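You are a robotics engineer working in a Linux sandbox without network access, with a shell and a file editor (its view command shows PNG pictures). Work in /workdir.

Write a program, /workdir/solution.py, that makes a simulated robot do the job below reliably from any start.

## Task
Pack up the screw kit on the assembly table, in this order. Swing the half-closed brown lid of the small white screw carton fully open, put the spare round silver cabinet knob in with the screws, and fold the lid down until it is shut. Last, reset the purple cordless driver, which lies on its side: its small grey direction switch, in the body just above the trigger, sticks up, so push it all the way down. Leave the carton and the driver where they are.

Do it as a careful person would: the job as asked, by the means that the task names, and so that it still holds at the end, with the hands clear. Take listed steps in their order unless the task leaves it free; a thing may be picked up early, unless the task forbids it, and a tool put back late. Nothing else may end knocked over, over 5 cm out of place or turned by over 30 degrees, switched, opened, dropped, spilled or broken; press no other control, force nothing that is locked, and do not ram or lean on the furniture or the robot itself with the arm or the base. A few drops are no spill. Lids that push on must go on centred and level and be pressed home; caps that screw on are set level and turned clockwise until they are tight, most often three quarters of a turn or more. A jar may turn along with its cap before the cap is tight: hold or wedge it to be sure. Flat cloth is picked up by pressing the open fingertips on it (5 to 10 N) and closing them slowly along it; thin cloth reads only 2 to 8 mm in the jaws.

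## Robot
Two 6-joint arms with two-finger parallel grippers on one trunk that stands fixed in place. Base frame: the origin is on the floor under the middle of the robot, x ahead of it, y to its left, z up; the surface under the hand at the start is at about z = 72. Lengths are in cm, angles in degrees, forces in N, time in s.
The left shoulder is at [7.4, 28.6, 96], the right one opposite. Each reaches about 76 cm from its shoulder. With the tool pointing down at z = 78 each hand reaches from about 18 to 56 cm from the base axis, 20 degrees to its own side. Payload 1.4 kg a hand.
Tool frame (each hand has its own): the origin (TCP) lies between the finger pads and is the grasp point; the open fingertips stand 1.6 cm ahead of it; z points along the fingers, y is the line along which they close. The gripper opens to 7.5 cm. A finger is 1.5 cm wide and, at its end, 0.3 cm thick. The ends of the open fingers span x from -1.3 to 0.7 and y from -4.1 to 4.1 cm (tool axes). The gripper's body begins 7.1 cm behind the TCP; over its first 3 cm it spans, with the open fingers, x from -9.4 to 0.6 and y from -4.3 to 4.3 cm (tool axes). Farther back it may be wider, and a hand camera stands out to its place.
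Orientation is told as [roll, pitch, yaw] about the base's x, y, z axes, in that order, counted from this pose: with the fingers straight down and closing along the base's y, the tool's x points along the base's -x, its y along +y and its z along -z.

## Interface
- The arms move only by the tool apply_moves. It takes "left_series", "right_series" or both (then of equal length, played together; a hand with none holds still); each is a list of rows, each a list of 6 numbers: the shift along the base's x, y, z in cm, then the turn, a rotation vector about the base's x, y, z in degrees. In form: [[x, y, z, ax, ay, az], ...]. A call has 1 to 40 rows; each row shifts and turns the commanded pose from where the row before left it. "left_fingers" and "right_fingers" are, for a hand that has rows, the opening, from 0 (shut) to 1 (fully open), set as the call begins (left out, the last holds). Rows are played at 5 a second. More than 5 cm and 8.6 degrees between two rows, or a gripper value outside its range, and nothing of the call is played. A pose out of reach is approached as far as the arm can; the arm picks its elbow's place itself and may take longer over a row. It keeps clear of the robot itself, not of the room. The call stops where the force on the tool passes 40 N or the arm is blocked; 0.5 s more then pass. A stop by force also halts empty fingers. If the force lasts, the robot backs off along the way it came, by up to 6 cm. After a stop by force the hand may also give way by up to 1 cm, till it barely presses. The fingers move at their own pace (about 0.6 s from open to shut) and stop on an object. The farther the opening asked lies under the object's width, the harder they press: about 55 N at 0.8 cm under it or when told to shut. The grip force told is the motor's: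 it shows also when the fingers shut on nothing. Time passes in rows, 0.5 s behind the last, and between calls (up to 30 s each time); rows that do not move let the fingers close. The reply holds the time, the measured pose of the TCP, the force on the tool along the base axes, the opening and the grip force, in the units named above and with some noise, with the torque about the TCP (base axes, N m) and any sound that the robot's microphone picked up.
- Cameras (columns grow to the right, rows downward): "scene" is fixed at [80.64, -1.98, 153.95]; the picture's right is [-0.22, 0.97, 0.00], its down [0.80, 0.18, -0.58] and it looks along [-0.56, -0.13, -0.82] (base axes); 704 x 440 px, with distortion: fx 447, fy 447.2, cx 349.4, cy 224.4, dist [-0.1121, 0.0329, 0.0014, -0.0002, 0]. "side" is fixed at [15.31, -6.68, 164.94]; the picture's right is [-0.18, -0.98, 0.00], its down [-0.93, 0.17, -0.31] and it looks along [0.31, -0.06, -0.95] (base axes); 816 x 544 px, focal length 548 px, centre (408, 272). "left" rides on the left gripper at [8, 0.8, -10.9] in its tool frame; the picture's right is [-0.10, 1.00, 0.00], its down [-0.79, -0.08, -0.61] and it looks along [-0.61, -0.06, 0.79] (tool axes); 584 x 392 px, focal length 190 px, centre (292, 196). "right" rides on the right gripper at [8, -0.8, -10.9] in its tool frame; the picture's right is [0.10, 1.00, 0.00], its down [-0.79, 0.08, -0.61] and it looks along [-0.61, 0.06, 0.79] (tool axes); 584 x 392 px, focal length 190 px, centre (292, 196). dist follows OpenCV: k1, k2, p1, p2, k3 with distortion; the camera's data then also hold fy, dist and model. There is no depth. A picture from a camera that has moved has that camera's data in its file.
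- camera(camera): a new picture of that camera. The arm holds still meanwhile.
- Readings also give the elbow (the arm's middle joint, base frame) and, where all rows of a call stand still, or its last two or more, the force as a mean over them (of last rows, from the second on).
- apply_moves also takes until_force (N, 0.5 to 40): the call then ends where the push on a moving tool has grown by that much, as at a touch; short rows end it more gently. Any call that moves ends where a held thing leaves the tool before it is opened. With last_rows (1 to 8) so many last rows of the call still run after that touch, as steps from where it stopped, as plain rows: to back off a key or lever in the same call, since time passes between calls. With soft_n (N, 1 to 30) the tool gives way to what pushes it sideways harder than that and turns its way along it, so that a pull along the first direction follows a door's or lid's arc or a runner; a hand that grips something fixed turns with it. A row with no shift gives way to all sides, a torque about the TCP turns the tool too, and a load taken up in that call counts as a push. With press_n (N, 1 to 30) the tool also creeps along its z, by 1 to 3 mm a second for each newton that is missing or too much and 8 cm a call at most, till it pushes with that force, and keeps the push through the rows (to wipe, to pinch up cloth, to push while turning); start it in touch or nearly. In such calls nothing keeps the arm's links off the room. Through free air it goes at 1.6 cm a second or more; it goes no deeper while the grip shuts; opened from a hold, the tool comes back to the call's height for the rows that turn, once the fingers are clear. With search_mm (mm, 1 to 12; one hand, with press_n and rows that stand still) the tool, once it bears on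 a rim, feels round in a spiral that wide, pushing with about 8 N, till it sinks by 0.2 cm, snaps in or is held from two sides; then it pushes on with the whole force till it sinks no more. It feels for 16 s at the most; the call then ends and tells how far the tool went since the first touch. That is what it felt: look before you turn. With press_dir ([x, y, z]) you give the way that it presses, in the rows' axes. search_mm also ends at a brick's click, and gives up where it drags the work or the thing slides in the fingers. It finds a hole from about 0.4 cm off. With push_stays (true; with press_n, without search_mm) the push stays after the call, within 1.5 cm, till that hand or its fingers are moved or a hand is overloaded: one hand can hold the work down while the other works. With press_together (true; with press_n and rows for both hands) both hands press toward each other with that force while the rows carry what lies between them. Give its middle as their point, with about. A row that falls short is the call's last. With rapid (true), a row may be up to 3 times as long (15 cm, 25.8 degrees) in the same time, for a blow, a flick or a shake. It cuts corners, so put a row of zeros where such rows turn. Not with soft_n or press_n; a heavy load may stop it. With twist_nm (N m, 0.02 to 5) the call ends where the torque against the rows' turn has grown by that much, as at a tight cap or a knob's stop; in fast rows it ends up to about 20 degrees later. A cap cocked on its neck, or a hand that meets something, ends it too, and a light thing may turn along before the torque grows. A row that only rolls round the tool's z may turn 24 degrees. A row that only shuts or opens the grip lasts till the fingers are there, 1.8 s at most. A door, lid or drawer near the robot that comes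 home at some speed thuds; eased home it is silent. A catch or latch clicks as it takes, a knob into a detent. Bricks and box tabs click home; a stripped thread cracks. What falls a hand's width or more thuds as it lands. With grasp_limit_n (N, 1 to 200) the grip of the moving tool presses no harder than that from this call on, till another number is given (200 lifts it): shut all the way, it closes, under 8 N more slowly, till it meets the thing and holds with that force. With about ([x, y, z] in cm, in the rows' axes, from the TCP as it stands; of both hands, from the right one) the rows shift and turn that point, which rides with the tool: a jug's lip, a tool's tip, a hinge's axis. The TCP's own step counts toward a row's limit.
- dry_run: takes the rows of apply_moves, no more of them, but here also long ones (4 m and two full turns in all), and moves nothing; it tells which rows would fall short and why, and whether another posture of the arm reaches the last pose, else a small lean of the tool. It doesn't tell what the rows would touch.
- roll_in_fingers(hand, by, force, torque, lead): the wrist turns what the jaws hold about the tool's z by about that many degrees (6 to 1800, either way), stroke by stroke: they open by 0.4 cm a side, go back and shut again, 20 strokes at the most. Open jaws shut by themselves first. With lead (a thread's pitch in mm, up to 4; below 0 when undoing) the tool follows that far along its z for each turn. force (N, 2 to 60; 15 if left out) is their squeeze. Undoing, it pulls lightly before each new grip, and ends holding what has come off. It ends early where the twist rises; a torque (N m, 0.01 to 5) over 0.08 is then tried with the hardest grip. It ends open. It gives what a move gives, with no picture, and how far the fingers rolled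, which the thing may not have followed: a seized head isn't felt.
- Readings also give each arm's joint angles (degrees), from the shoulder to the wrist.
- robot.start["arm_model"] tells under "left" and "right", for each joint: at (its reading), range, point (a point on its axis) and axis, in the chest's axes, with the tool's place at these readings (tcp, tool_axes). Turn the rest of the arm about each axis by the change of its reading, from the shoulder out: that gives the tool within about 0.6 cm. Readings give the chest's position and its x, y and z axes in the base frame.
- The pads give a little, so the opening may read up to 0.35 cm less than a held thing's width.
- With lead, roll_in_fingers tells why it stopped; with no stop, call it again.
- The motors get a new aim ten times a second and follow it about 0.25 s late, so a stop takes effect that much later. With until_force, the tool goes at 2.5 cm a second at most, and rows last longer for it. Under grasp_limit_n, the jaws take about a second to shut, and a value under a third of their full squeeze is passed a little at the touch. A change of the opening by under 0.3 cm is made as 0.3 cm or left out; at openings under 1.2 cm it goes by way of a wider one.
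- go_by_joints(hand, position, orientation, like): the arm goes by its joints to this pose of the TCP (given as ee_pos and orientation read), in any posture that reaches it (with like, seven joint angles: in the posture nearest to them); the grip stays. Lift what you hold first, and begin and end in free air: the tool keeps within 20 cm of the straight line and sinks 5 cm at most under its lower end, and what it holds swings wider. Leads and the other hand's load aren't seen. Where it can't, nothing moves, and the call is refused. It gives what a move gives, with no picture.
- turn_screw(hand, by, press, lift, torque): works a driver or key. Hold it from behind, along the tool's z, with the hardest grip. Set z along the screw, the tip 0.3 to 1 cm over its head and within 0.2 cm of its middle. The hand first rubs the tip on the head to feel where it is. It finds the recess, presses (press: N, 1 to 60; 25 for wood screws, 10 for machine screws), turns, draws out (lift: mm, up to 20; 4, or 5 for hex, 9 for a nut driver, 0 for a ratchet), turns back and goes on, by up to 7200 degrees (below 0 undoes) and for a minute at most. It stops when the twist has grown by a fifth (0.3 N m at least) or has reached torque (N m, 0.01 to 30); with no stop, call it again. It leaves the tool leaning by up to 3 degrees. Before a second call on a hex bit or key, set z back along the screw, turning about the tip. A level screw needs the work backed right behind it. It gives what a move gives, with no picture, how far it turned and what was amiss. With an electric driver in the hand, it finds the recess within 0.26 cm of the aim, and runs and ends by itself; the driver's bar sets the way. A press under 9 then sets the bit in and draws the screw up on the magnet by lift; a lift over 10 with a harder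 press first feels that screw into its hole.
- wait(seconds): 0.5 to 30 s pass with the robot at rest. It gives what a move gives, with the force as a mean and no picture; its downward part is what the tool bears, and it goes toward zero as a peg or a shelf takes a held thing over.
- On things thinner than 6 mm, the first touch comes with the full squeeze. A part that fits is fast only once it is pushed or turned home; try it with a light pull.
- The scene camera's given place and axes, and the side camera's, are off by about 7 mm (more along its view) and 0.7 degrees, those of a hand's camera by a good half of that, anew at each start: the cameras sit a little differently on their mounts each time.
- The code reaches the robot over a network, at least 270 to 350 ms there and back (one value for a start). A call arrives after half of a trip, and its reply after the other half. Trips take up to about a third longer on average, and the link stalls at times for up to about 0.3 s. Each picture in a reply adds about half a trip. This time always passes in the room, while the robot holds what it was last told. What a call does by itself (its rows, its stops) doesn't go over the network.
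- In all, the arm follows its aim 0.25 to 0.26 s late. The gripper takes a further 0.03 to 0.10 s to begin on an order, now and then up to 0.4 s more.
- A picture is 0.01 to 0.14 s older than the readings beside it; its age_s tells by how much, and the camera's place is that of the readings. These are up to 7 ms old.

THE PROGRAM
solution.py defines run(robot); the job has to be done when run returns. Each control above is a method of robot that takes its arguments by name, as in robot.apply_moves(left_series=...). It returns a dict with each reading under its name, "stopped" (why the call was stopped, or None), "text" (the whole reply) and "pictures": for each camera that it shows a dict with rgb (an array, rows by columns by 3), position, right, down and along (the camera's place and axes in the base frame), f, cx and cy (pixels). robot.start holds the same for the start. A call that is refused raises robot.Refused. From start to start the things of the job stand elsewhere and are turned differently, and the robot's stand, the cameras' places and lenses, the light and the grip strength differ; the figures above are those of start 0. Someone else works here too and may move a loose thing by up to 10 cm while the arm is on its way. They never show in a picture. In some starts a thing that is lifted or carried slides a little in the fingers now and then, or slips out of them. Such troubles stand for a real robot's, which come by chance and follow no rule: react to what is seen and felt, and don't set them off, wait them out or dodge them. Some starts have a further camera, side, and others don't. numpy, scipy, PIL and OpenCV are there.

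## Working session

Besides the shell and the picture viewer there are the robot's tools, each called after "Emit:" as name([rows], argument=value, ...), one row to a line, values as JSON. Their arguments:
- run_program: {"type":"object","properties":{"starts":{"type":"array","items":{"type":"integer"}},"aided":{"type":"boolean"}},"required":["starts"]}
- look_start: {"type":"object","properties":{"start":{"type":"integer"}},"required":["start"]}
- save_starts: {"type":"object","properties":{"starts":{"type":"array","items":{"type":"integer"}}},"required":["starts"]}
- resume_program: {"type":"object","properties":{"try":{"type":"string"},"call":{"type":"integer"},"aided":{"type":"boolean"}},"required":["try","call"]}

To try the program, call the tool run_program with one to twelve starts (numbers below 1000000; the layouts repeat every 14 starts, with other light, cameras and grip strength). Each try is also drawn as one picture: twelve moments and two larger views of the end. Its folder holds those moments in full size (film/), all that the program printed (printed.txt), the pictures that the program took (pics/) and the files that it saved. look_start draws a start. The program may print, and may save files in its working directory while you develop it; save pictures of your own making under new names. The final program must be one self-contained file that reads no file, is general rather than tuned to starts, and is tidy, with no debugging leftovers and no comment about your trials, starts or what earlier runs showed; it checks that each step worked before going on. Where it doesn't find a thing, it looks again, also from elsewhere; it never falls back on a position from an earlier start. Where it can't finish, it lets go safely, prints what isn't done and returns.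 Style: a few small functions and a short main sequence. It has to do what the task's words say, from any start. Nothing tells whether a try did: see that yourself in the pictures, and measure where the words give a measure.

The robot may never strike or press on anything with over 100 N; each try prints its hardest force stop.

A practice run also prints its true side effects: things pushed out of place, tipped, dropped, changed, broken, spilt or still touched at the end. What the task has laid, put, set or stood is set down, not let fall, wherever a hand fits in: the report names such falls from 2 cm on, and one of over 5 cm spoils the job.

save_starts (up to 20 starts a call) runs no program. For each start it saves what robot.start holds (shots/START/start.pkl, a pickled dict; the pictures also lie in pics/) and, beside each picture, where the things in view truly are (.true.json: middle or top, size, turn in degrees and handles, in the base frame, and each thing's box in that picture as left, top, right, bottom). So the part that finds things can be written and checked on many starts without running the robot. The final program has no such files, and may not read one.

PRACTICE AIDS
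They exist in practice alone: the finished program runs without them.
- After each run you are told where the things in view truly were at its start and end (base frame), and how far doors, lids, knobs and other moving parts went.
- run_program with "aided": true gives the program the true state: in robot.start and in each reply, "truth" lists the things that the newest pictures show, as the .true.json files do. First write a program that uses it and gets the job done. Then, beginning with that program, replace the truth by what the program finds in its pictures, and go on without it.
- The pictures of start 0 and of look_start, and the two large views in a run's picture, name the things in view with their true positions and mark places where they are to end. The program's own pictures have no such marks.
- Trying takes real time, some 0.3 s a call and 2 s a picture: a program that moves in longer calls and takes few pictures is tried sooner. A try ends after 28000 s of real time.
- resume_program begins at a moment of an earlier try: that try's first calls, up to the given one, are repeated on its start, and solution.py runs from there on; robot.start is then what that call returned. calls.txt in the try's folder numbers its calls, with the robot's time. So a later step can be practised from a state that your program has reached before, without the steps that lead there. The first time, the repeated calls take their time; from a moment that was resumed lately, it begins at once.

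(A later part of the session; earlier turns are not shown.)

```bash
cd /workdir; sed -n 975,1389p solution.py
```

```text
LID_BEHIND = 152  # Beyond this angle no finger gets behind the lid.


def sweeping(bench, target):
    """The course on which the shut fingers get behind the lid and push it round to an angle."""
    carton = bench.carton.pose
    now, sign = carton[4], 1 if target == LID_OPEN else -1
    arc = np.linspace(now - 22 * sign, target, 4 + int(abs(target - now) / 15))
    # While the lid overhangs the fingers they rise with its edge, or they would drag the carton.
    # When it is open they keep nearer to the hinge, or they would lift it again by its flap.
    overhang = sign * polar(arc)[1]
    radii = 7.7 + 1.3 * np.maximum(overhang, 0) ** 2 + 0.7 * (sign > 0) * np.minimum(overhang, 0)
    way = [(12.5, now - 26 if sign > 0 else min(now + 36, 178)), (9.7, now - 26 * sign), *zip(radii, arc)]
    pushing = about(Z, carton[3]) @ X * -sign

    def course(arm):
        axes = arm.attitudes(carton[:3])
        merit = -(norm(axes[:, :2, 2] - 0.3 * pushing[:2]) / 0.4) ** 2
        merit += 3 * np.minimum(axes[:, :, 0] @ pushing + 0.3, 0)
        stages = []
        for at, (radius, angle) in enumerate(way):
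            lid = now if at == 0 else np.clip(angle + 45 * sign, 0, LID_OPEN)
            stages.append(Stage(on_arc(carton, radius, angle) - lowest_corner(axes), axes,
                                balls(0, 0 if at == 0 else 2.5), bench.parts_with_lid(lid)))
        clear = stages[-1].tip + 4 * Z - 2 * axes[:, :, 2] - 1.5 * (sign > 0) * pushing
        return merit, stages + [stages[-1]._replace(tip=clear)]
    return course


def sweep_lid(bench, target, depth=0.0):
    """Push the lid round to an angle, aiming some depth lower at the end. Returns its angle as seen."""
    what = "push the lid round"
    arm, poses = bench.plan(sweeping(bench, target), what)
    bench.inspect(arm, bench.carton, poses[0][1])
    arm, poses = bench.plan(sweeping(bench, target), what, arm)
    (first, axes), (last, _), (clear, _) = poses[0], poses[-2], poses[-1]
    bench.go(arm, (first - 2 * axes[:, 2], axes), 0)
    arm.settle(poses[0], 0.5)
    if arm.move(poses[1:-3] + [(last + 2 * Z, axes)], 1.2) and arm.move([(last + 0.8 * Z, axes)], 0.6):
        arm.move([(last - depth * Z, axes)], 0.4, rest=2)
    arm.withdraw(0.4 * (clear - last), 0.6 * (clear - last))
    return bench.lid_angle(arm, target)


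def pinching(bench):
    """The course on which the fingers take the open lid by its flap and swing it partly up."""
    carton = bench.carton.pose
    side, lean, along, end, lag = grid((0, 180), range(-50, 51, 5), (-3, 0, 3), (120, 128, 136, 144), (0, 6, 12)).T
    hinge = about(Z, carton[3]) @ Y

    def pose(share, back=0.0):
        angle = carton[4] + share * (end - carton[4])
        swing = about(hinge, 180 - angle + lag * (1 - 2 * share))
        upright = about(Z, carton[3] + 90) @ about(Y, lean) @ about(Z, side) @ DOWN
        axes = swing @ upright
        lowest = (swing @ lowest_corner(upright)[..., None])[..., 0]
        return on_arc(carton, FLAP_RADIUS, angle - 4, along) - lowest - back * axes[:, :, 2], axes

    def course(arm):
        around = bench.parts(bench.carton) + stand(BOX, carton)
        stages = [Stage(*pose(0, 3.5), balls(3.5), bench.parts()), Stage(*pose(0), balls(3.5, 2.5), bench.parts())]
        stages += [Stage(*pose(share), balls(0), around) for share in (0.2, 0.4, 0.6, 0.8, 1)]
        merit = -(lean / 35) ** 2 - abs(along) / 10 - ((end - 120) / 16) ** 2 - (lag / 9) ** 2
        return merit, stages + [Stage(*pose(1, 3.5), balls(3), around)]
    return course


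def raise_lid(bench):
    """Swing the open lid up far enough for a finger to get behind it."""
    what = "take the lid by its flap"
    arm, poses = bench.plan(pinching(bench), what)
    bench.inspect(arm, bench.carton, poses[0][1])
    arm, poses = bench.plan(pinching(bench), what, arm)
    bench.go(arm, poses[0], 3.5)
    arm.move([((poses[0][0] + poses[1][0]) / 2, poses[1][1])], 1)
    arm.settle(poses[1], 0.3, 2)
    arm.grip(0, 5)
    arm.move(poses[2:-1], 1)
    arm.grip(3)
    arm.withdraw(poses[-1][0] - poses[-2][0] + Z)
    if bench.lid_angle(arm, 130) > LID_BEHIND:
        raise Trouble("the lid did not come up with the fingers")


def push_lid_home(bench, target):
    """Push the lid to one end of its travel, again and harder until it is there or goes no farther."""
    short = np.inf
    for depth in (0.7, 1.1, 1.5):
        before, short = short, abs(sweep_lid(bench, target, depth) - target)
        if short < (7 if target == LID_OPEN else 4) or before - 1.5 < short < 9:
            bench.carton.pose[4] = target
            return
    raise Trouble("the lid does not go all the way")


def half_shut_lid(bench):
    """Bring the lid to where it overhangs no part of the table."""
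    if bench.carton.pose[4] > LID_BEHIND:
        raise_lid(bench)
    if bench.carton.pose[4] > 80:
        sweep_lid(bench, 55)


def open_lid(bench):
    """Open the lid, having first moved the knob from where the lid would hide it or bar the way."""
    if bench.knob.pose is None and bench.search(bench.knob):
        half_shut_lid(bench)
        bench.find(bench.knob)
    if knob_under_lid(bench):
        half_shut_lid(bench)
        move_knob_aside(bench)
    if bench.carton.pose[4] < LID_OPEN - 7:
        push_lid_home(bench, LID_OPEN)


def shut_lid(bench):
    if bench.carton.pose[4] > LID_BEHIND:
        raise_lid(bench)
    push_lid_home(bench, 0)


# ---------------------------------------------------------------- the knob

# The fingers' gap, how steep the line between them may be, how far back and up they hover, the step between
# attitudes, and how much is given up of the margins for the arm's reach and for the hand's size.
Grasp = namedtuple("Grasp", "gap bank back up step stretch squeeze")
GRASPS = [Grasp(5.2, 0.4, 5, 0, 10, 0, 0)] + [Grasp(4.2, 0.72, 1, 7, 5, 0.7, room) for room in (-0.3, 0.2, 0.7)]
WIDER_THAN_SCREWS = 0.95


def grasping(knob, parts, grasp, like):
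    """The course on which open fingers come down round the knob: its stem if upright, else its head."""
    lying = 45 < knob[4] < 135
    head, stem = knob_parts(knob)[0].corners.mean(0), about(Z, knob[3]) @ X * lying
    spot = np.r_[head[:2], knob[2] + (0.6 if lying else 1.55)]

    def course(arm):
        axes = arm.attitudes(spot, grasp.step)
        tips = spot + axes @ [0.35, 0, 1 - grasp.stretch] * [1, 1, 0] - lowest_corner(axes) * Z
        usable = (np.abs(axes[:, 2, 1]) < grasp.bank) & (arm.slack(tips, axes) > 0)
        tips, axes = tips[usable], axes[usable]
        hover = tips - grasp.back * axes[:, :, 2] + grasp.up * Z
        eyes = hover + axes @ CAMERA
        merit = -(2.5 * axes[:, 2, 1] / grasp.bank) ** 2 - slant(axes[:, :, 2]) / 30 - (slant(spot - eyes) / 40) ** 2
        merit += np.minimum(clearance(tips, axes, BODY, CLUTTER), 0) - 4 * (axes[:, :, 1] @ stem) ** 2
        covered = sum(hidden(point, eyes, parts) for point in spot + lathe(Z, 0, (0, 2.2))[::4])
        merit -= np.where(covered > 2, np.inf, 1.5 * covered)
        if like is not None:
            merit -= angle_between(axes, like) / 10
        hand, things = balls(grasp.gap) - [0, 0, 0, grasp.squeeze], except_for(parts, "table")
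        return merit, [Stage(hover, axes, hand, parts), Stage((hover + tips) / 2, axes, hand, parts),
                       Stage(tips, axes, balls(grasp.gap, 2.5), FURNITURE), Stage(tips, axes, hand, things)]
    return course


def plan_grasp(arms, knob, parts, like=None):
    """The best way to take the knob as (score, arm, poses, gap), or None; a cramped one only at need."""
    for rank, grasp in enumerate(GRASPS):
        way = plan(arms, grasping(knob, parts, grasp, like))
        if way:
            poses = [(tip + 1.4 * grasp.stretch * axes[:, 2] * [1, 1, 0], axes) for tip, axes in way[2]]
            return way[0] - 10 * rank, way[1], poses, grasp.gap
    return None


def knob_under_lid(bench):
    """Whether the knob is much harder to take with the lid open than with it half shut."""
    def ease(angle):
        way = plan_grasp(bench.arms, bench.knob.pose, bench.parts_with_lid(angle, bench.knob))
        return way[0] if way else -99
    return ease(LID_OPEN) < ease(45) - (8 if bench.carton.pose[4] > LID_BEHIND else 3.5)


def check_hold(arm):
    if arm.gap < 0.6:
        raise Trouble("the knob is not in the fingers")


def see_neighbours(bench, arm, like):
    """The fixed cameras are some way off, so the hand itself has to see what stands near the knob."""
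    for thing in (bench.carton, bench.driver):
        near = min(part.distance(bench.knob.pose[:3] + 2 * Z) for part in thing.parts) < 8
        if (near and not thing.seen_by_hand) or not bench.hand_cameras[arm.name].learnt:
            bench.look(arm.name, bench.knob, bench.inspect(arm, thing, like).view)


def hover_over_knob(bench):
    """Bring a hand over the knob until it sees it where expected. Returns the arm and its way down."""
    knob = bench.knob

    def way(arms, like=None):
        found = plan_grasp(arms, knob.pose, bench.parts(knob), like)
        if found is None:
            raise Trouble("no hand can take the knob")
        return found[1:]

    for _ in range(4):
        arm, poses, _ = way(bench.arms)
        see_neighbours(bench, arm, poses[0][1])
        arm, poses, gap = way([arm])
        for _ in range(3):
            bench.go(arm, poses[0], gap)
            before, axes = knob.pose, poses[0][1]
            if not bench.look(arm.name, knob):
                if bench.search(knob):
                    knob.pose = None
                    raise Trouble("the knob is gone from its place")
                break
            if norm(knob.pose[:2] - before[:2]) > 4:
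                break
            arm, poses, gap = way([arm], axes)
            shift, swing = norm((poses[0][0] - arm.pose[0])[:2]), angle_between(poses[0][1], axes)
            if shift < 1.8 and swing < 8 and abs(arm.gap - gap) < 0.5:
                return arm, poses
    raise Trouble("the knob does not stay in its place")


def pick_knob(bench):
    """Take the knob off the table. Returns the arm that holds it."""
    arm, poses = hover_over_knob(bench)
    arm.settle(poses[1], 0.3, 3)
    arm.settle(poses[2], 0.25, 3)
    arm.grip(0)
    check_hold(arm)
    tip, axes = arm.taken_at = arm.pose
    arm.held = (middle_of(bench.knob.parts) - tip) @ axes
    arm.move([(tip + 1.5 * Z, axes), (poses[0][0] + Z, axes)], 1)
    check_hold(arm)
    return arm


def set_down(bench, arm, poses):
    """Carry the knob to the first pose, lower it through the others, let go and draw back."""
    bench.go(arm, poses[0])
    arm.settle(poses[0], 0.5, 2)
    for pose in poses[1:]:
        check_hold(arm)
        arm.move([pose], 0.8, rest=1)
    arm.settle(poses[-1], 0.8, 1, leeway=1.4)  # The knob may come to rest on the screws.
    check_hold(arm)
    tip, axes = arm.pose
    arm.grip(max(arm.gap + 1, 3.6))
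    bench.knob.pose = np.r_[(tip + axes @ arm.held)[:2], bench.knob.pose[2:]]
    arm.held = None
    arm.withdraw(poses[0][0] - poses[-1][0] + Z)


def laying(bench, view):
    """The course on which the held knob is set down, as it was taken, on bare table clear of the lid."""
    spots = bench.knob.pose[:3] + grid(range(-16, 17, 2), range(-16, 17, 2), [0])
    around = lathe(Z, 0, (0, 2), (0, 4), (0, 6))
    bare = sample(view.colours["table"], view.project(spots[:, None] + around)).mean(1)
    parts = except_for(bench.parts(bench.knob) + bench.parts_with_lid(LID_OPEN, bench.knob), "table")
    room = np.min([part.distance(spots + 6 * Z) for part in parts], axis=0)

    def course(arm):
        tip, axes = arm.taken_at
        swing = about(Z, arm.azimuth(spots) - arm.azimuth(tip))
        tips, axes = spots + swing @ (tip - bench.knob.pose[:3]), swing @ axes
        merit = 6 * bare + np.minimum(room, 7) / 2 - norm(spots - tip) / 10
        merit -= np.maximum(norm(spots - arm.base - TABLE * Z) - 55, 0) / 4
        hand = np.r_[balls(GRASPS[0].gap), [[*arm.held, 3]]]
        return merit, [Stage(tips - back * axes[:, :, 2] + 0.1 * Z, axes, hand, parts) for back in (5, 1.5, 0)]
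    return course


def move_knob_aside(bench):
    bench.park()
    view = bench.view("scene")
    arm = pick_knob(bench)
    set_down(bench, arm, bench.plan(laying(bench, view), "set the knob aside", arm)[1])
    if not bench.look(arm.name, bench.knob):
        bench.find(bench.knob)


def placing(bench):
    """The course on which the held knob goes straight down into the carton."""
    carton = bench.carton.pose
    walls = except_for(bench.parts(bench.knob), "floor", "table")

    def course(arm):
        axes, hand = arm.attitudes(carton[:3]), np.r_[balls(4), [[*arm.held, 1.8]]]
        local = (hand[:, :3] - arm.held) @ np.swapaxes(axes, -1, -2) @ about(Z, carton[3]) + 2.6 * Z
        radii = np.where(local[..., 2] - hand[:, 3] < 8, hand[:, 3], -99)[..., None]
        middle = ((local + radii).max(1) + (local - radii).min(1)) / 2 * [1, 1, 0]
        tips = on_thing(carton, 2.6 * Z - middle) - axes @ arm.held
        merit = -slant(axes[:, :, 2]) / 30 - angle_between(axes, arm.pose[1]) / 90
        return merit, [Stage(tips + up * Z, axes, hand, walls) for up in (9.5, 5, 1.5, 0)]
    return course


def knob_packed(bench):
    """Whether a look into the carton, with one hand or the other, shows the knob."""
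    def steep(eyes):
        return -slant(middle_of(bench.carton.parts[:5]) - eyes) / 3
    for arm in sorted(bench.arms, key=lambda arm: norm(arm.pose[0] - bench.carton.pose[:3])):
        if plan([arm], viewing(middle_of(bench.carton.parts), 15, bench.parts())):
            view = bench.inspect(arm, bench.carton, telling=steep).view
            if bench.carton.contents(view) > WIDER_THAN_SCREWS:
                return True
    return False


def pack_knob(bench):
    if bench.knob.pose is None and bench.carton.pose[4] > 100 and knob_packed(bench):
        return
    if bench.knob.pose is None or bench.carton.pose[4] < LID_BEHIND or knob_under_lid(bench):
        open_lid(bench)
    arm, what = pick_knob(bench), "reach into the carton"
    bench.go(arm, bench.plan(placing(bench), what, arm)[1][0])
    check_hold(arm)
    if not bench.look(arm.name, bench.carton):
        bench.inspect(arm, bench.carton)
    set_down(bench, arm, bench.plan(placing(bench), what, arm)[1])
    bench.knob.pose = None
    if not knob_packed(bench) and not bench.search(bench.knob):
        raise Trouble("the knob has landed outside the carton")


# ---------------------------------------------------------------- the switch

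# Where on the switch each press aims, and how hard it bears.
PRESSES = [((0, 0), 11), ((-0.25, -0.25), 16), ((0.25, 0.1), 16), ((0, -0.5), 22), ((-0.3, 0.3), 22), ((0, 0), 30)]


def pressing(bench, aim, like=None):
    """The course on which the shut fingers come down on the switch, their straight side to the motor."""
    driver, parts = bench.driver.pose, bench.parts()
    spot, to_motor = on_thing(driver, SWITCH_FLUSH + [*aim, 0]), about(Z, driver[3]) @ Y
    beside = except_for(parts, "switch", "neck", "handle")

    def course(arm):
        axes = arm.attitudes(spot)
        real = bench.hand_cameras[arm.name].twist @ axes
        dip, bank = -real[:, 2, 0], -real[:, 2, 1]
        tips = spot - 0.75 * real[:, :, 0] - np.clip(bank, -0.2, 0.2)[:, None] * real[:, :, 1]
        merit = 10 * (real[:, :, 0] @ to_motor - 1) - ((dip - 0.12) / 0.1) ** 2 - (bank / 0.25) ** 2
        if like is not None:
            merit -= angle_between(axes, like) / 10
        return merit, [Stage(tips + 5 * Z, axes, balls(OPENING), parts),
                       Stage(tips + 2 * Z, axes, balls(0, 4), beside), Stage(tips, axes, balls(0, 6), beside)]
    return course


def switch_height(bench, arm):
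    """Hover over the switch and see how far it sticks up."""
    for _ in range(3):
        hover = bench.plan(pressing(bench, (0, 0)), "press the switch", arm)[1][0]
        bench.go(arm, hover, OPENING)
        before, sighting = bench.driver.pose, bench.look(arm.name, bench.driver)
        if not sighting:
            bench.inspect(arm, bench.driver)
        elif norm(sighting.pose[:2] - before[:2]) < 2:
            return bench.driver.switch_height(sighting.view)
    raise Trouble("the switch cannot be made out")


def reset_switch(bench):
    arm, poses = bench.plan(pressing(bench, (0, 0)), "press the switch")
    bench.inspect(arm, bench.driver, poses[0][1])
    switch_height(bench, arm)
    for aim, force in PRESSES:
        flush = bench.plan(pressing(bench, aim, arm.pose[1]), "press the switch", arm)[1][-1]
        arm.grip(0)
        arm.bear_down(flush, force)
        arm.withdraw(4 * Z)
        if switch_height(bench, arm) < 0.05:
            return
    raise Trouble("the switch does not go all the way down")


# ---------------------------------------------------------------- the job

def let_go(bench):
    """Put back whatever a hand holds, and take both hands out of the way."""
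    for arm in bench.arms:
        if arm.pose[0][2] < TABLE + 11:
            arm.move([(arm.pose[0] + min(TABLE + 11 - arm.pose[0][2], 6) * Z, arm.pose[1])])
        if arm.loaded and arm.gap > 0.6:
            tip, axes = arm.taken_at
            set_down(bench, arm, [(tip - back * axes[:, 2], axes) for back in (5, 1.5, 0)])
        elif arm.loaded:
            arm.held = bench.knob.pose = None
    bench.park()


def survey(bench):
    bench.find(*bench.things)
    bench.carton.lid_known = True


def attempt(bench, step, tries=8):
    """Do a step; after a trouble let go, look at the table anew and begin it again."""
    for number in range(tries):
        try:
            if number:
                let_go(bench)
                bench.look_anew()
            step(bench)
            return True
        except Exception as trouble:  # Whatever goes wrong, the hands still have to let go and clear.
            print(f"Trouble: {trouble}.")
    return False


def run(robot):
    bench = Bench(robot)
    to_do = {"find the things": survey, "open the lid": open_lid,
             "put the knob in": pack_knob, "shut the lid": shut_lid, "reset the switch": reset_switch}
    for name, step in list(to_do.items()):
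        if not attempt(bench, step):
            break
        del to_do[name]
    attempt(bench, let_go, 1)
    print("Not done: " + ", ".join(to_do) + "." if to_do else "All done.")
```

```bash
cd /workdir; ls runs/050_start247 runs/050_start247/film runs/050_start247/pics; cat runs/050_start247/printed.txt | cut -c1-220 | head -80; cat /tmp/resume_tail.py; cat /tmp/mv.py
```

```text
runs/050_start247:
calls.txt
debug.txt
film
film.png
log.pkl
moves.pkl
pics
printed.txt
solution.py

runs/050_start247/film:
00_84s.png
01_116s.png
02_146s.png
03_205s.png
04_247s.png
05_295s.png
06_346s.png
07_436s.png
08_548s.png
09_644s.png
10_781s.png
11_870s.png

runs/050_start247/pics:
043_scene.json
043_scene.png
046_right.json
046_right.png
059_right.json
059_right.png
063_right.json
063_right.png
075_scene.json
075_scene.png
078_left.json
078_left.png
080_left.json
080_left.png
086_right.json
086_right.png
098_scene.json
098_scene.png
100_left.json
100_left.png
103_left.json
103_left.png
107_right.json
107_right.png
109_scene.json
109_scene.png
111_left.json
111_left.png
114_scene.json
114_scene.png
117_left.json
117_left.png
121_scene.json
121_scene.png
124_left.json
124_left.png
128_scene.json
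128_scene.png
129_side.json
129_side.png
131_right.json
131_right.png
135_left.json
135_left.png
139_right.json
139_right.png
142_left.json
142_left.png
146_right.json
146_right.png
150_left.json
150_left.png
152_left.json
152_left.png
156_right.json
156_right.png
159_left.json
159_left.png
163_right.json
163_right.png
167_left.json
167_left.png
170_right.json
170_right.png
173_scene.json
173_scene.png
175_left.json
175_left.png
177_left.json
177_left.png
181_right.json
181_right.png
183_scene.json
183_scene.png
185_right.json
185_right.png
188_right.json
188_right.png
190_right.json
190_right.png
192_scene.json
192_scene.png
194_left.json
194_left.png
196_left.json
196_left.png
199_scene.json
199_scene.png
202_left.json
202_left.png
205_scene.json
205_scene.png
208_left.json
208_left.png
210_left.json
210_left.png
213_scene.json
213_scene.png
214_side.json
214_side.png
217_left.json
217_left.png
219_left.json
219_left.png
222_scene.json
222_scene.png
224_left.json
224_left.png
226_scene.json
226_scene.png
228_left.json
228_left.png
230_scene.json
230_scene.png
232_left.json
232_left.png
234_scene.json
234_scene.png
236_left.json
236_left.png
   grasp right gap 4.2 bank 0.71 slant 55 [ 21.  92.   8.  25.   3. -58.]
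Trouble: the right hand does not get to its place.
   grasp right gap 4.2 bank 0.50 slant 56 [ 19.  89.  13.  24.  14. -27.]
  STOP right stopped in row 10 (right hand): the held thing left the tool; the commanded pose is now the measured one | []
Trouble: the right hand was held up on its way.
   contents 0.40
   contents 0.40
Trouble: the knob is gone from its place.
   contents 0.40
   contents 0.40
Trouble: no hand can take the knob.
Trouble: no hand can take the knob.
Trouble: no hand can take the knob.
Trouble: no hand can take the knob.
Trouble: no hand can take the knob.
Not done: put the knob in, shut the lid, reset the switch.

def run(robot):
    wrapped = _Robot(robot)
    old = pickle.load(open('/workdir/shots/STARTNO/start.pkl', 'rb'))
    now = robot.wait(seconds=0.5)
    wrapped.start = {**old, **{k: v for k, v in now.items() if k != 'pictures'}}
    global _OLD
    _OLD = old
    try:
        _run(wrapped)
    finally:
        pickle.dump([dict(robot.start)] + LOG, open('log.pkl', 'wb'))
        open('debug.txt', 'w').write('\n'.join(_LINES))
        pickle.dump(MOVES, open('moves.pkl', 'wb'))
import pickle,sys,numpy as np
np.set_printoptions(precision=1,suppress=True,linewidth=200)
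M=pickle.load(open(sys.argv[1]+'/moves.pkl','rb'))
t0,t1=float(sys.argv[2]),float(sys.argv[3])
for m in M:
    if t0<=m['t']<=t1 and (len(sys.argv)<5 or 'truth' in m):
        print(f"{m['t']:6.1f} {m['step'][:10]:10s} {m['arm'][0]} n{m['n']:2d} at",m['pose'][0],'err',(m['pose'][0]-m['goal'][0]) if m['goal'] else '',f"gap {m['gap']:.1f} F",m['F'].round(0),m.get('truth') or '', 'STOP' if m['stopped'] else '')
```

```bash
cd /workdir; cat src/t_dbg.py; cat /tmp/rp.py; cat /tmp/cov6.py
```

```text
import pickle, time, traceback
np.set_printoptions(precision=2, suppress=True, linewidth=160)
LOG, MOVES = [], []
TRUTH = {}
_print, _LINES = print, []


def print(*a):
    line = ' '.join(map(str, a))
    _LINES.append(line)
    if any(k in line for k in ('rouble', 'TROUBLE', 'STOP', 'done', 'aside', 'pressed', 'contents', 'grasp')):
        _print(line)


def _truth(reply):
    T = {t['name']: t for t in reply.get('truth', [])}
    TRUTH.clear()
    if 'open screw carton' in T:
        c = T['open screw carton']
        TRUTH['carton'] = np.array([*c['centre'][:2], 72, c['yaw'] + 180, T.get('carton lid', {}).get('now', np.nan)])
    if 'cabinet knob' in T:
        c = T['cabinet knob']
        TRUTH['knob'] = np.array([*c['centre'][:2], c['foot_top_z'][0], 0, c['tilt']])
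    if 'cordless driver direction switch' in T:
        c = T['cordless driver direction switch']
        TRUTH['driver'] = np.array([*c['centre'][:2], 72, -18, c['now']])


class _Robot:
    def __init__(self, robot):
        self._r = robot

    def __getattr__(self, name):
        return getattr(self._r, name)

    def camera(self, camera):
        r = self._r.camera(camera=camera)
        e = dict(r)
        e['tag'] = _STEP[-1]
        b = _BENCH[0]
        for arm in b.arms:
            if arm.name == camera:
                e['pose'], e['gap'], e['loaded'] = arm.pose, arm.gap, arm.loaded
                e['twist'], e['wobble'] = b.hand_cameras[camera].twist, 2. if b.hand_cameras[camera].learnt else 3.
        e['known'] = {t.name: None if t.pose is None else t.pose.copy() for t in b.things}
        e['lid_known'] = b.carton.lid_known
        LOG.append(e)
        _truth(r)
        return r


_STEP, _BENCH = ['find'], []
_init, _look, _play, _route = Bench.__init__, Bench.look, Arm.play, Arm.route


def _new_init(self, robot):
    _BENCH.append(self)
    if _OLD:
        now, robot.start = robot.start, _OLD
        _init(self, robot)
        for arm in self.arms:
            arm.reading = now
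    else:
        _init(self, robot)
    print('cameras', list(self.table_colours))
    if _NO_SIDE:
        self.table_colours.pop('side', None)


def _new_look(self, name, thing, view=None):
    s = _look(self, name, thing, view)
    txt = f"  #{len(LOG)} {name[:5]} {thing.name} "
    if s:
        d = s.pose - TRUTH.get(thing.name, np.full(5, np.nan))
        d[3] = (d[3] + 180) % 360 - 180
        txt += f"{s.pose.round(1)} c{s.colour:.2f} e{s.edges:.2f}" + (f" err {d.round(1)}" if thing.name in TRUTH else "")
    else:
        txt += f"NOT SEEN {np.array(getattr(thing, 'last', []))}"
    print(txt)
    return s


def _new_play(self, poses, gap=None, rest=0, **options):
    global _DROP
    if _DROP and self.loaded and _STEP[-1] == 'pack_knob' and len(poses) > 6:
        _play(self, poses[:max(1, int(len(poses) * _DROP))])
        _DROP = 0
        _play(self, [], 5, 4)
        _play(self, [], 0, 4)
        return False
    if False and _STEP[-1] in _TRACE and len(poses) > 12 and gap is None and self.gap < 1:
        return all(_new_play(self, poses[i:i + 2]) for i in range(0, len(poses), 2))
    ok = _play(self, poses, gap, rest, **options)
    r = self.reading
    if not ok or 'short' in r['text']:
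        print('  STOP', self.name, r['stopped'], '|', [l for l in r['text'].split('\n') if 'short' in l][:1])
    MOVES.append(dict(step=_STEP[-1], arm=self.name, n=len(poses), goal=poses[-1] if poses else None, pose=self.pose, gap=self.gap, F=self.read('ft_force'), t=r['t'], stopped=r['stopped'], joints=self.read('joint angles'), options=options, grip=float(self.read('grasp_force')), text=r['text']))
    if _TRACE and _STEP[-1] in _TRACE and self.pose[0][2] < 92:
        q = self.robot._r.camera(camera=_TRACE_CAM if _TRACE_CAM in self.robot.start['pictures'] else 'scene')
        T = {t['name']: t for t in q.get('truth', [])}
        c = T.get('open screw carton')
        MOVES[-1]['truth'] = c and (c['centre'], c['yaw'], c['tilt'], T.get('carton lid', {}).get('now'))
    return ok


def _new_route(self, *a):
    return _route(self, *a)


_contents, _bear = Carton.contents, Arm.bear_down


def _new_contents(self, view):
    r = _contents(self, view)
    print(f'   contents {r:.2f}')
    return r


def _new_bear(self, goal, force):
    _bear(self, goal, force)
    print('   pressed', (self.pose[0] - goal[0]) @ about(Z, -18), self.read('ft_force').round(0))


Carton.contents, Arm.bear_down = _new_contents, _new_bear


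def _wrap(f):
    def g(*a, **k):
        _STEP.append(f.__name__)
        print(f.__name__, max(a.reading['t'] for a in _BENCH[0].arms))
        try:
            r = f(*a, **k)
            if f.__name__ == 'switch_height':
                print('   height', r, 'true', TRUTH.get('driver', [None] * 5)[4])
            return r
        finally:
            _STEP.pop()
    return g


_ONLY_OPEN, _NO_SIDE, _DROP, _COLLECT = False, False, 0, False
_OLD, _RESUME = None, '/workdir/runs/024_start4'
_TRACE, _TRACE_CAM = (), 'scene'
Bench.__init__, Bench.look, Arm.play, Arm.route = _new_init, _new_look, _new_play, _new_route
for _n in ('sweep_lid', 'raise_lid', 'pick_knob', 'pack_knob', 'reset_switch', 'move_knob_aside', 'knob_packed', 'set_down', 'let_go', 'switch_height'):
    if _n in globals():
        globals()[_n] = _wrap(globals()[_n])
_run = run
if _COLLECT:
    def _run(robot):
        b = Bench(robot)
        if _OLD:
            b.carton.pose = np.array([40.3, 0.8, 72, 242, 170.])
        survey(b)
        out = []
        for k in range(8):
            try:
                if b.knob.pose is None:
                    b.find(b.knob)
                keep = Arm.attitudes
                if k == 0:
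                    A = b.plan(grasping(np.array([64.2, 16.6, 72, 0, 0]), FURNITURE), '')[1][0][1]
                    Arm.attitudes = lambda self, p: A[None] if p[2] < 74 else keep(self, p)
                arm = pick_knob(b)
                Arm.attitudes = keep
                g = arm.gap
                tip, axes = arm.pose
                arm.move([(tip + 3 * Z + 3 * Y, axes), (tip + 3 * Z - 1 * Y, axes), (tip, axes)], 0.5)
                check_hold(arm)
                out.append(f"{b.knob.pose[4]:.0f}:{g:.2f}>{arm.gap:.2f}/{arm.read('grasp_force'):.0f}")
                r = robot._r.camera(camera=arm.name)
                t = [t for t in r['truth'] if t['name'] == 'cabinet knob']
                if t:
                    print('pressed', b.knob.pose[:3], (t[0]['centre'] - arm.pose[0]) @ arm.pose[1], t[0]['tilt'], arm.read('joint angles'))
                tip, axes = arm.taken_at
                tip = tip + (np.array([64.2, 16.6, 0]) - b.knob.pose[:3]) * [1, 1, 0]
                set_down(b, arm, [(tip - back * axes[:, 2] + 0.1 * Z, axes) for back in (5, 1.5, 0)])
            except Trouble as e:
                out.append(str(e))
                let_go(b)
        print('done', out)
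if _ONLY_OPEN:
    def _run(robot):
        b = Bench(robot)
        survey(b)
        push_lid_home(b, LID_OPEN)


def run(robot):
    wrapped = _Robot(robot)
    if len(robot.start['pictures']) < 2:
        old = pickle.load(open(_RESUME + '/log.pkl', 'rb'))[0]
        now = robot.wait(seconds=0.5)
        wrapped.start = {**old, **{k: v for k, v in now.items() if k != 'pictures'}}
        for name in ('left', 'right'):
            wrapped.start['pictures'][name] = robot.camera(camera=name)['pictures'][name] if 0 else old['pictures'][name]
        global _OLD
        _OLD = old
    try:
        _run(wrapped)
    except Trouble as e:
        print('TROUBLE', e)
    finally:
        pickle.dump([dict(robot.start)] + LOG, open('log.pkl', 'wb'))
        open('debug.txt', 'w').write('\n'.join(_LINES))
        pickle.dump(MOVES, open('moves.pkl', 'wb'))


_hover, _hold = hover_over_knob, check_hold


def hover_over_knob(bench):
    arm, poses = _hover(bench)
    a = poses[0][1]
    print('   grasp', arm.name, f'gap {arm.gap:.1f} bank {a[2, 1]:.2f} slant {slant(a[:, 2]):.0f}', arm.joints(*poses[2]).round(0))
    return arm, poses


def check_hold(arm):
    print(f'   hold {arm.gap:.2f}')
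    _hold(arm)
"""Offline access to the pictures of any run (no log needed)."""
import sys,glob,json,os,pickle,numpy as np,cv2
sys.path.insert(0,'/workdir'); import solution as S
from scipy.spatial.transform import Rotation
np.set_printoptions(precision=2,suppress=True,linewidth=200)
MOUNT={'left':([8,0.8,-10.9],[[-0.10,1,0],[-0.79,-0.08,-0.61],[-0.61,-0.06,0.79]]),'right':([8,-0.8,-10.9],[[0.10,1,0],[-0.79,0.08,-0.61],[-0.61,0.06,0.79]])}
START=pickle.load(open(sorted(glob.glob('/workdir/shots/*/start.pkl'))[0],'rb'))
for n in MOUNT:
    p=START['pictures'][n]; ax=Rotation.from_euler('xyz',START[n+'_orientation'],degrees=True).as_matrix()@S.DOWN
    MOUNT[n]=((np.array(p['position'])-START[n+'_ee_pos'])@ax,np.array([p['right'],p['down'],p['along']])@ax)
def pic(path):
    p=json.load(open(path[:-4]+'.json')); p['rgb']=cv2.imread(path)[...,::-1].copy(); return p
def reading(name,p,gap=7.5):
    at,loc=MOUNT[name]; ax=Rotation.from_matrix(np.array([p['right'],p['down'],p['along']]).T@loc).as_matrix()
    return {f'{name}_ee_pos':np.array(p['position'])-ax@at,f'{name}_orientation':Rotation.from_matrix(ax@S.DOWN).as_euler('xyz',degrees=True),f'{name}_finger_gap':gap}
class Fake:
    def __init__(s,d):
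        s.d=d; s.start=dict(START); s.start['pictures']={}
        for n in ('scene','side','left','right'):
            if os.path.exists(f'{d}/pics/000_{n}.png'):
                s.start['pictures'][n]=pic(f'{d}/pics/000_{n}.png')
                if n in MOUNT: s.start.update(reading(n,s.start['pictures'][n]))
    def camera(s,camera): return {'pictures':{camera:s.p}}
def view(b,tag,gap=7.5):
    name=tag.split('_')[1]; p=b.robot.p=pic(f'{b.robot.d}/pics/{tag}.png')
    if name in MOUNT: b.hand_cameras[name].arm.reading=reading(name,p,gap)
    return name,b.view(name)
def draw(v,parts):
    im=v.rgb[...,::-1].copy()
    for p in parts: cv2.polylines(im,[cv2.convexHull(v.project(p.corners).astype(np.int32))],True,(0,0,255),1)
    return im
def cmap(v):
    return (np.dstack([v.colours['white'],v.colours['table'],v.colours['brown']])*127+128).astype(np.uint8)
import sys; sys.path.insert(0,'/tmp')
from cov import *
from solution import *
def row(a):
    s,x,ys=a
    arms,c,k,d=layout(s); out=[]; t=time.process_time()
    for y in ys:
        txt=''
        for lid in (45,170):
            parts=FURNITURE+carton_parts(np.r_[c[:4],lid])+driver_parts(d)
            w=plan_grasp(arms,np.array([x,y,72,0,0.]),parts)
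            txt+=f"{w[1].name[0]}{-w[0]:2.0f} " if w else '--- '
        out.append(txt)
    return x,out,(time.process_time()-t)/len(ys)/2
if __name__=='__main__':
  with Pool(2) as p:
    for s,xs,ys in ((303,(65,67,69,71,73,75),range(-4,11,2)),(309,(61,63,65,69,72,74,76),range(-8,9,2))):
        print(s%14,'y=',list(ys))
        for x,r,t in p.imap(row,[(s,x,ys) for x in xs]):
            print(x,'| '.join(r),f'{t:.1f}s',flush=True)
```

```bash
cd /workdir; diff final_v2.py solution.py; cat /tmp/cov.py; cat /tmp/ed.py
```

```text
313c313
<     def attitudes(self, point):
---
>     def attitudes(self, point, step=10):
315c315
<         tilt, yaw, roll = grid(range(-30, 71, 5), range(-60, 61, 10), range(-120, 121, 10)).T
---
>         tilt, yaw, roll = grid(np.arange(-30, 71, step / 2), range(-60, 61, step), range(-120, 121, step)).T
832c832
<             if scores[batch[0]] <= (best[0] if best else -np.inf):
---
>             if scores[batch].max(initial=-np.inf) <= (best[0] if best else -np.inf):
1098c1098,1101
< GRASP_GAP = 5.2
---
> # The fingers' gap, how steep the line between them may be, how far back and up they hover, the step between
> # attitudes, and how much is given up of the margins for the arm's reach and for the hand's size.
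> Grasp = namedtuple("Grasp", "gap bank back up step stretch squeeze")
> GRASPS = [Grasp(5.2, 0.4, 5, 0, 10, 0, 0)] + [Grasp(4.2, 0.72, 1, 7, 5, 0.7, room) for room in (-0.3, 0.2, 0.7)]
1102c1105
< def grasping(knob, parts, like=None):
---
> def grasping(knob, parts, grasp, like):
1109,1112c1112,1116
<         axes = arm.attitudes(spot)
<         axes = axes[np.abs(axes[:, 2, 1]) < 0.4]
<         tips = spot - axes @ [-0.35, 0, -1] * [1, 1, 0] - lowest_corner(axes) * Z
<         hover = tips - 5 * axes[:, :, 2]
---
>         axes = arm.attitudes(spot, grasp.step)
>         tips = spot + axes @ [0.35, 0, 1 - grasp.stretch] * [1, 1, 0] - lowest_corner(axes) * Z
>         usable = (np.abs(axes[:, 2, 1]) < grasp.bank) & (arm.slack(tips, axes) > 0)
>         tips, axes = tips[usable], axes[usable]
>         hover = tips - grasp.back * axes[:, :, 2] + grasp.up * Z
1114c1118
<         merit = -(axes[:, 2, 1] / 0.16) ** 2 - slant(axes[:, :, 2]) / 30 - (slant(spot - eyes) / 40) ** 2
---
>         merit = -(2.5 * axes[:, 2, 1] / grasp.bank) ** 2 - slant(axes[:, :, 2]) / 30 - (slant(spot - eyes) / 40) ** 2
1120c1124
<         hand, things = balls(GRASP_GAP), except_for(parts, "table")
---
>         hand, things = balls(grasp.gap) - [0, 0, 0, grasp.squeeze], except_for(parts, "table")
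1122c1126
<                        Stage(tips, axes, balls(GRASP_GAP, 2.5), parts), Stage(tips, axes, hand, things)]
---
>                        Stage(tips, axes, balls(grasp.gap, 2.5), FURNITURE), Stage(tips, axes, hand, things)]
1125a1130,1139
> def plan_grasp(arms, knob, parts, like=None):
>     """The best way to take the knob as (score, arm, poses, gap), or None; a cramped one only at need."""
>     for rank, grasp in enumerate(GRASPS):
>         way = plan(arms, grasping(knob, parts, grasp, like))
>         if way:
>             poses = [(tip + 1.4 * grasp.stretch * axes[:, 2] * [1, 1, 0], axes) for tip, axes in way[2]]
>             return way[0] - 10 * rank, way[1], poses, grasp.gap
>     return None
> 
> 
1129c1143
<         way = plan(bench.arms, grasping(bench.knob.pose, bench.parts_with_lid(angle, bench.knob)))
---
>         way = plan_grasp(bench.arms, bench.knob.pose, bench.parts_with_lid(angle, bench.knob))
1151,1152c1165,1169
<     def way(arm=None, like=None):
<         return bench.plan(grasping(knob.pose, bench.parts(knob), like), "take the knob", arm)
---
>     def way(arms, like=None):
>         found = plan_grasp(arms, knob.pose, bench.parts(knob), like)
>         if found is None:
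>             raise Trouble("no hand can take the knob")
>         return found[1:]
1155c1172
<         arm, poses = way()
---
>         arm, poses, _ = way(bench.arms)
1157c1174
<         poses = way(arm)[1]
---
>         arm, poses, gap = way([arm])
1159c1176
<             bench.go(arm, poses[0], GRASP_GAP)
---
>             bench.go(arm, poses[0], gap)
1168,1169c1185,1187
<             poses = way(arm, axes)[1]
<             if angle_between(poses[0][1], axes) < 8 and norm(poses[0][0] - arm.pose[0]) < 1.8:
---
>             arm, poses, gap = way([arm], axes)
>             shift, swing = norm((poses[0][0] - arm.pose[0])[:2]), angle_between(poses[0][1], axes)
>             if shift < 1.8 and swing < 8 and abs(arm.gap - gap) < 0.5:
1218c1236
<         hand = np.r_[balls(GRASP_GAP), [[*arm.held, 3]]]
---
>         hand = np.r_[balls(GRASPS[0].gap), [[*arm.held, 3]]]
import sys, pickle, json, glob, numpy as np, importlib, time
sys.path.insert(0,'/workdir')
import solution as S
from multiprocessing import Pool
np.set_printoptions(precision=1, suppress=True, linewidth=200)
def layout(s):
    st=pickle.load(open(f'/workdir/shots/{s}/start.pkl','rb'))
    T={}
    for f in glob.glob(f'/workdir/shots/{s}/pics/*.true.json')+glob.glob(f'/workdir/shots/{s}/*.true.json'):
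        j=json.load(open(f))
        for t in (j if isinstance(j,list) else j.get('things',j.get('truth',[]))): T[t['name']]=t
    class R: start=st
    arms=[S.Arm(R,'left'),S.Arm(R,'right')]
    c=T['open screw carton']; k=T['cabinet knob']; d=T['cordless driver direction switch']
    return arms,np.array([*c['centre'][:2],72,c['yaw']+180,45.]),np.array([*k['centre'][:2],72,0,0.]),np.array([*d['centre'][:2],72,-18,.8])
def job(L):
    for s in range(300,380):
        if s%14==L:
            try: arms,c,k,d=layout(s); break
            except KeyError: pass
    out=[]
    for r in (5,7.5,10):
        for a in range(0,360,30):
            kk=k+[r*np.cos(np.radians(a)),r*np.sin(np.radians(a)),0,0,0]
            things=S.stand(S.BOX,c)+S.driver_parts(d)
            gap=min(p.distance(kk[:3]+[0,0,z]) for p in things for z in (0.5,2))
            inside=np.all(np.abs((kk[:2]-c[:2])@S.about(S.Z,c[3])[:2,:2])<[5,6])
            if gap<2.6 or inside: continue
            sc=[]
            for lid in (45,170):
                w=S.plan(arms,S.grasping(kk,S.FURNITURE+S.carton_parts(np.r_[c[:4],lid])+S.driver_parts(d)))
                sc.append(w[0] if w else -99)
            out.append((kk[:2],gap,sc))
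    return L,c,k,d,out
if __name__=='__main__':
    with Pool(2) as p:
        tot=bad=0
        for L,c,k,d,out in p.imap(job,range(14)):
            b=[o for o in out if max(o[2])<-90]; tot+=len(out); bad+=len(b)
            print(L,c[[0,1,3]],k[:2],len(out),'none:',[(tuple(o[0].round().astype(int).tolist()),round(float(o[1]),1)) for o in b],flush=True)
        print(bad,tot)
import re,glob
def sub(a,b):
    hits=[fn for fn in glob.glob('/workdir/src/*.py') if a in open(fn).read()]
    assert len(hits)==1,(hits,a)
    s=open(hits[0]).read(); assert s.count(a)==1,(a,s.count(a)); open(hits[0],'w').write(s.replace(a,b))
```

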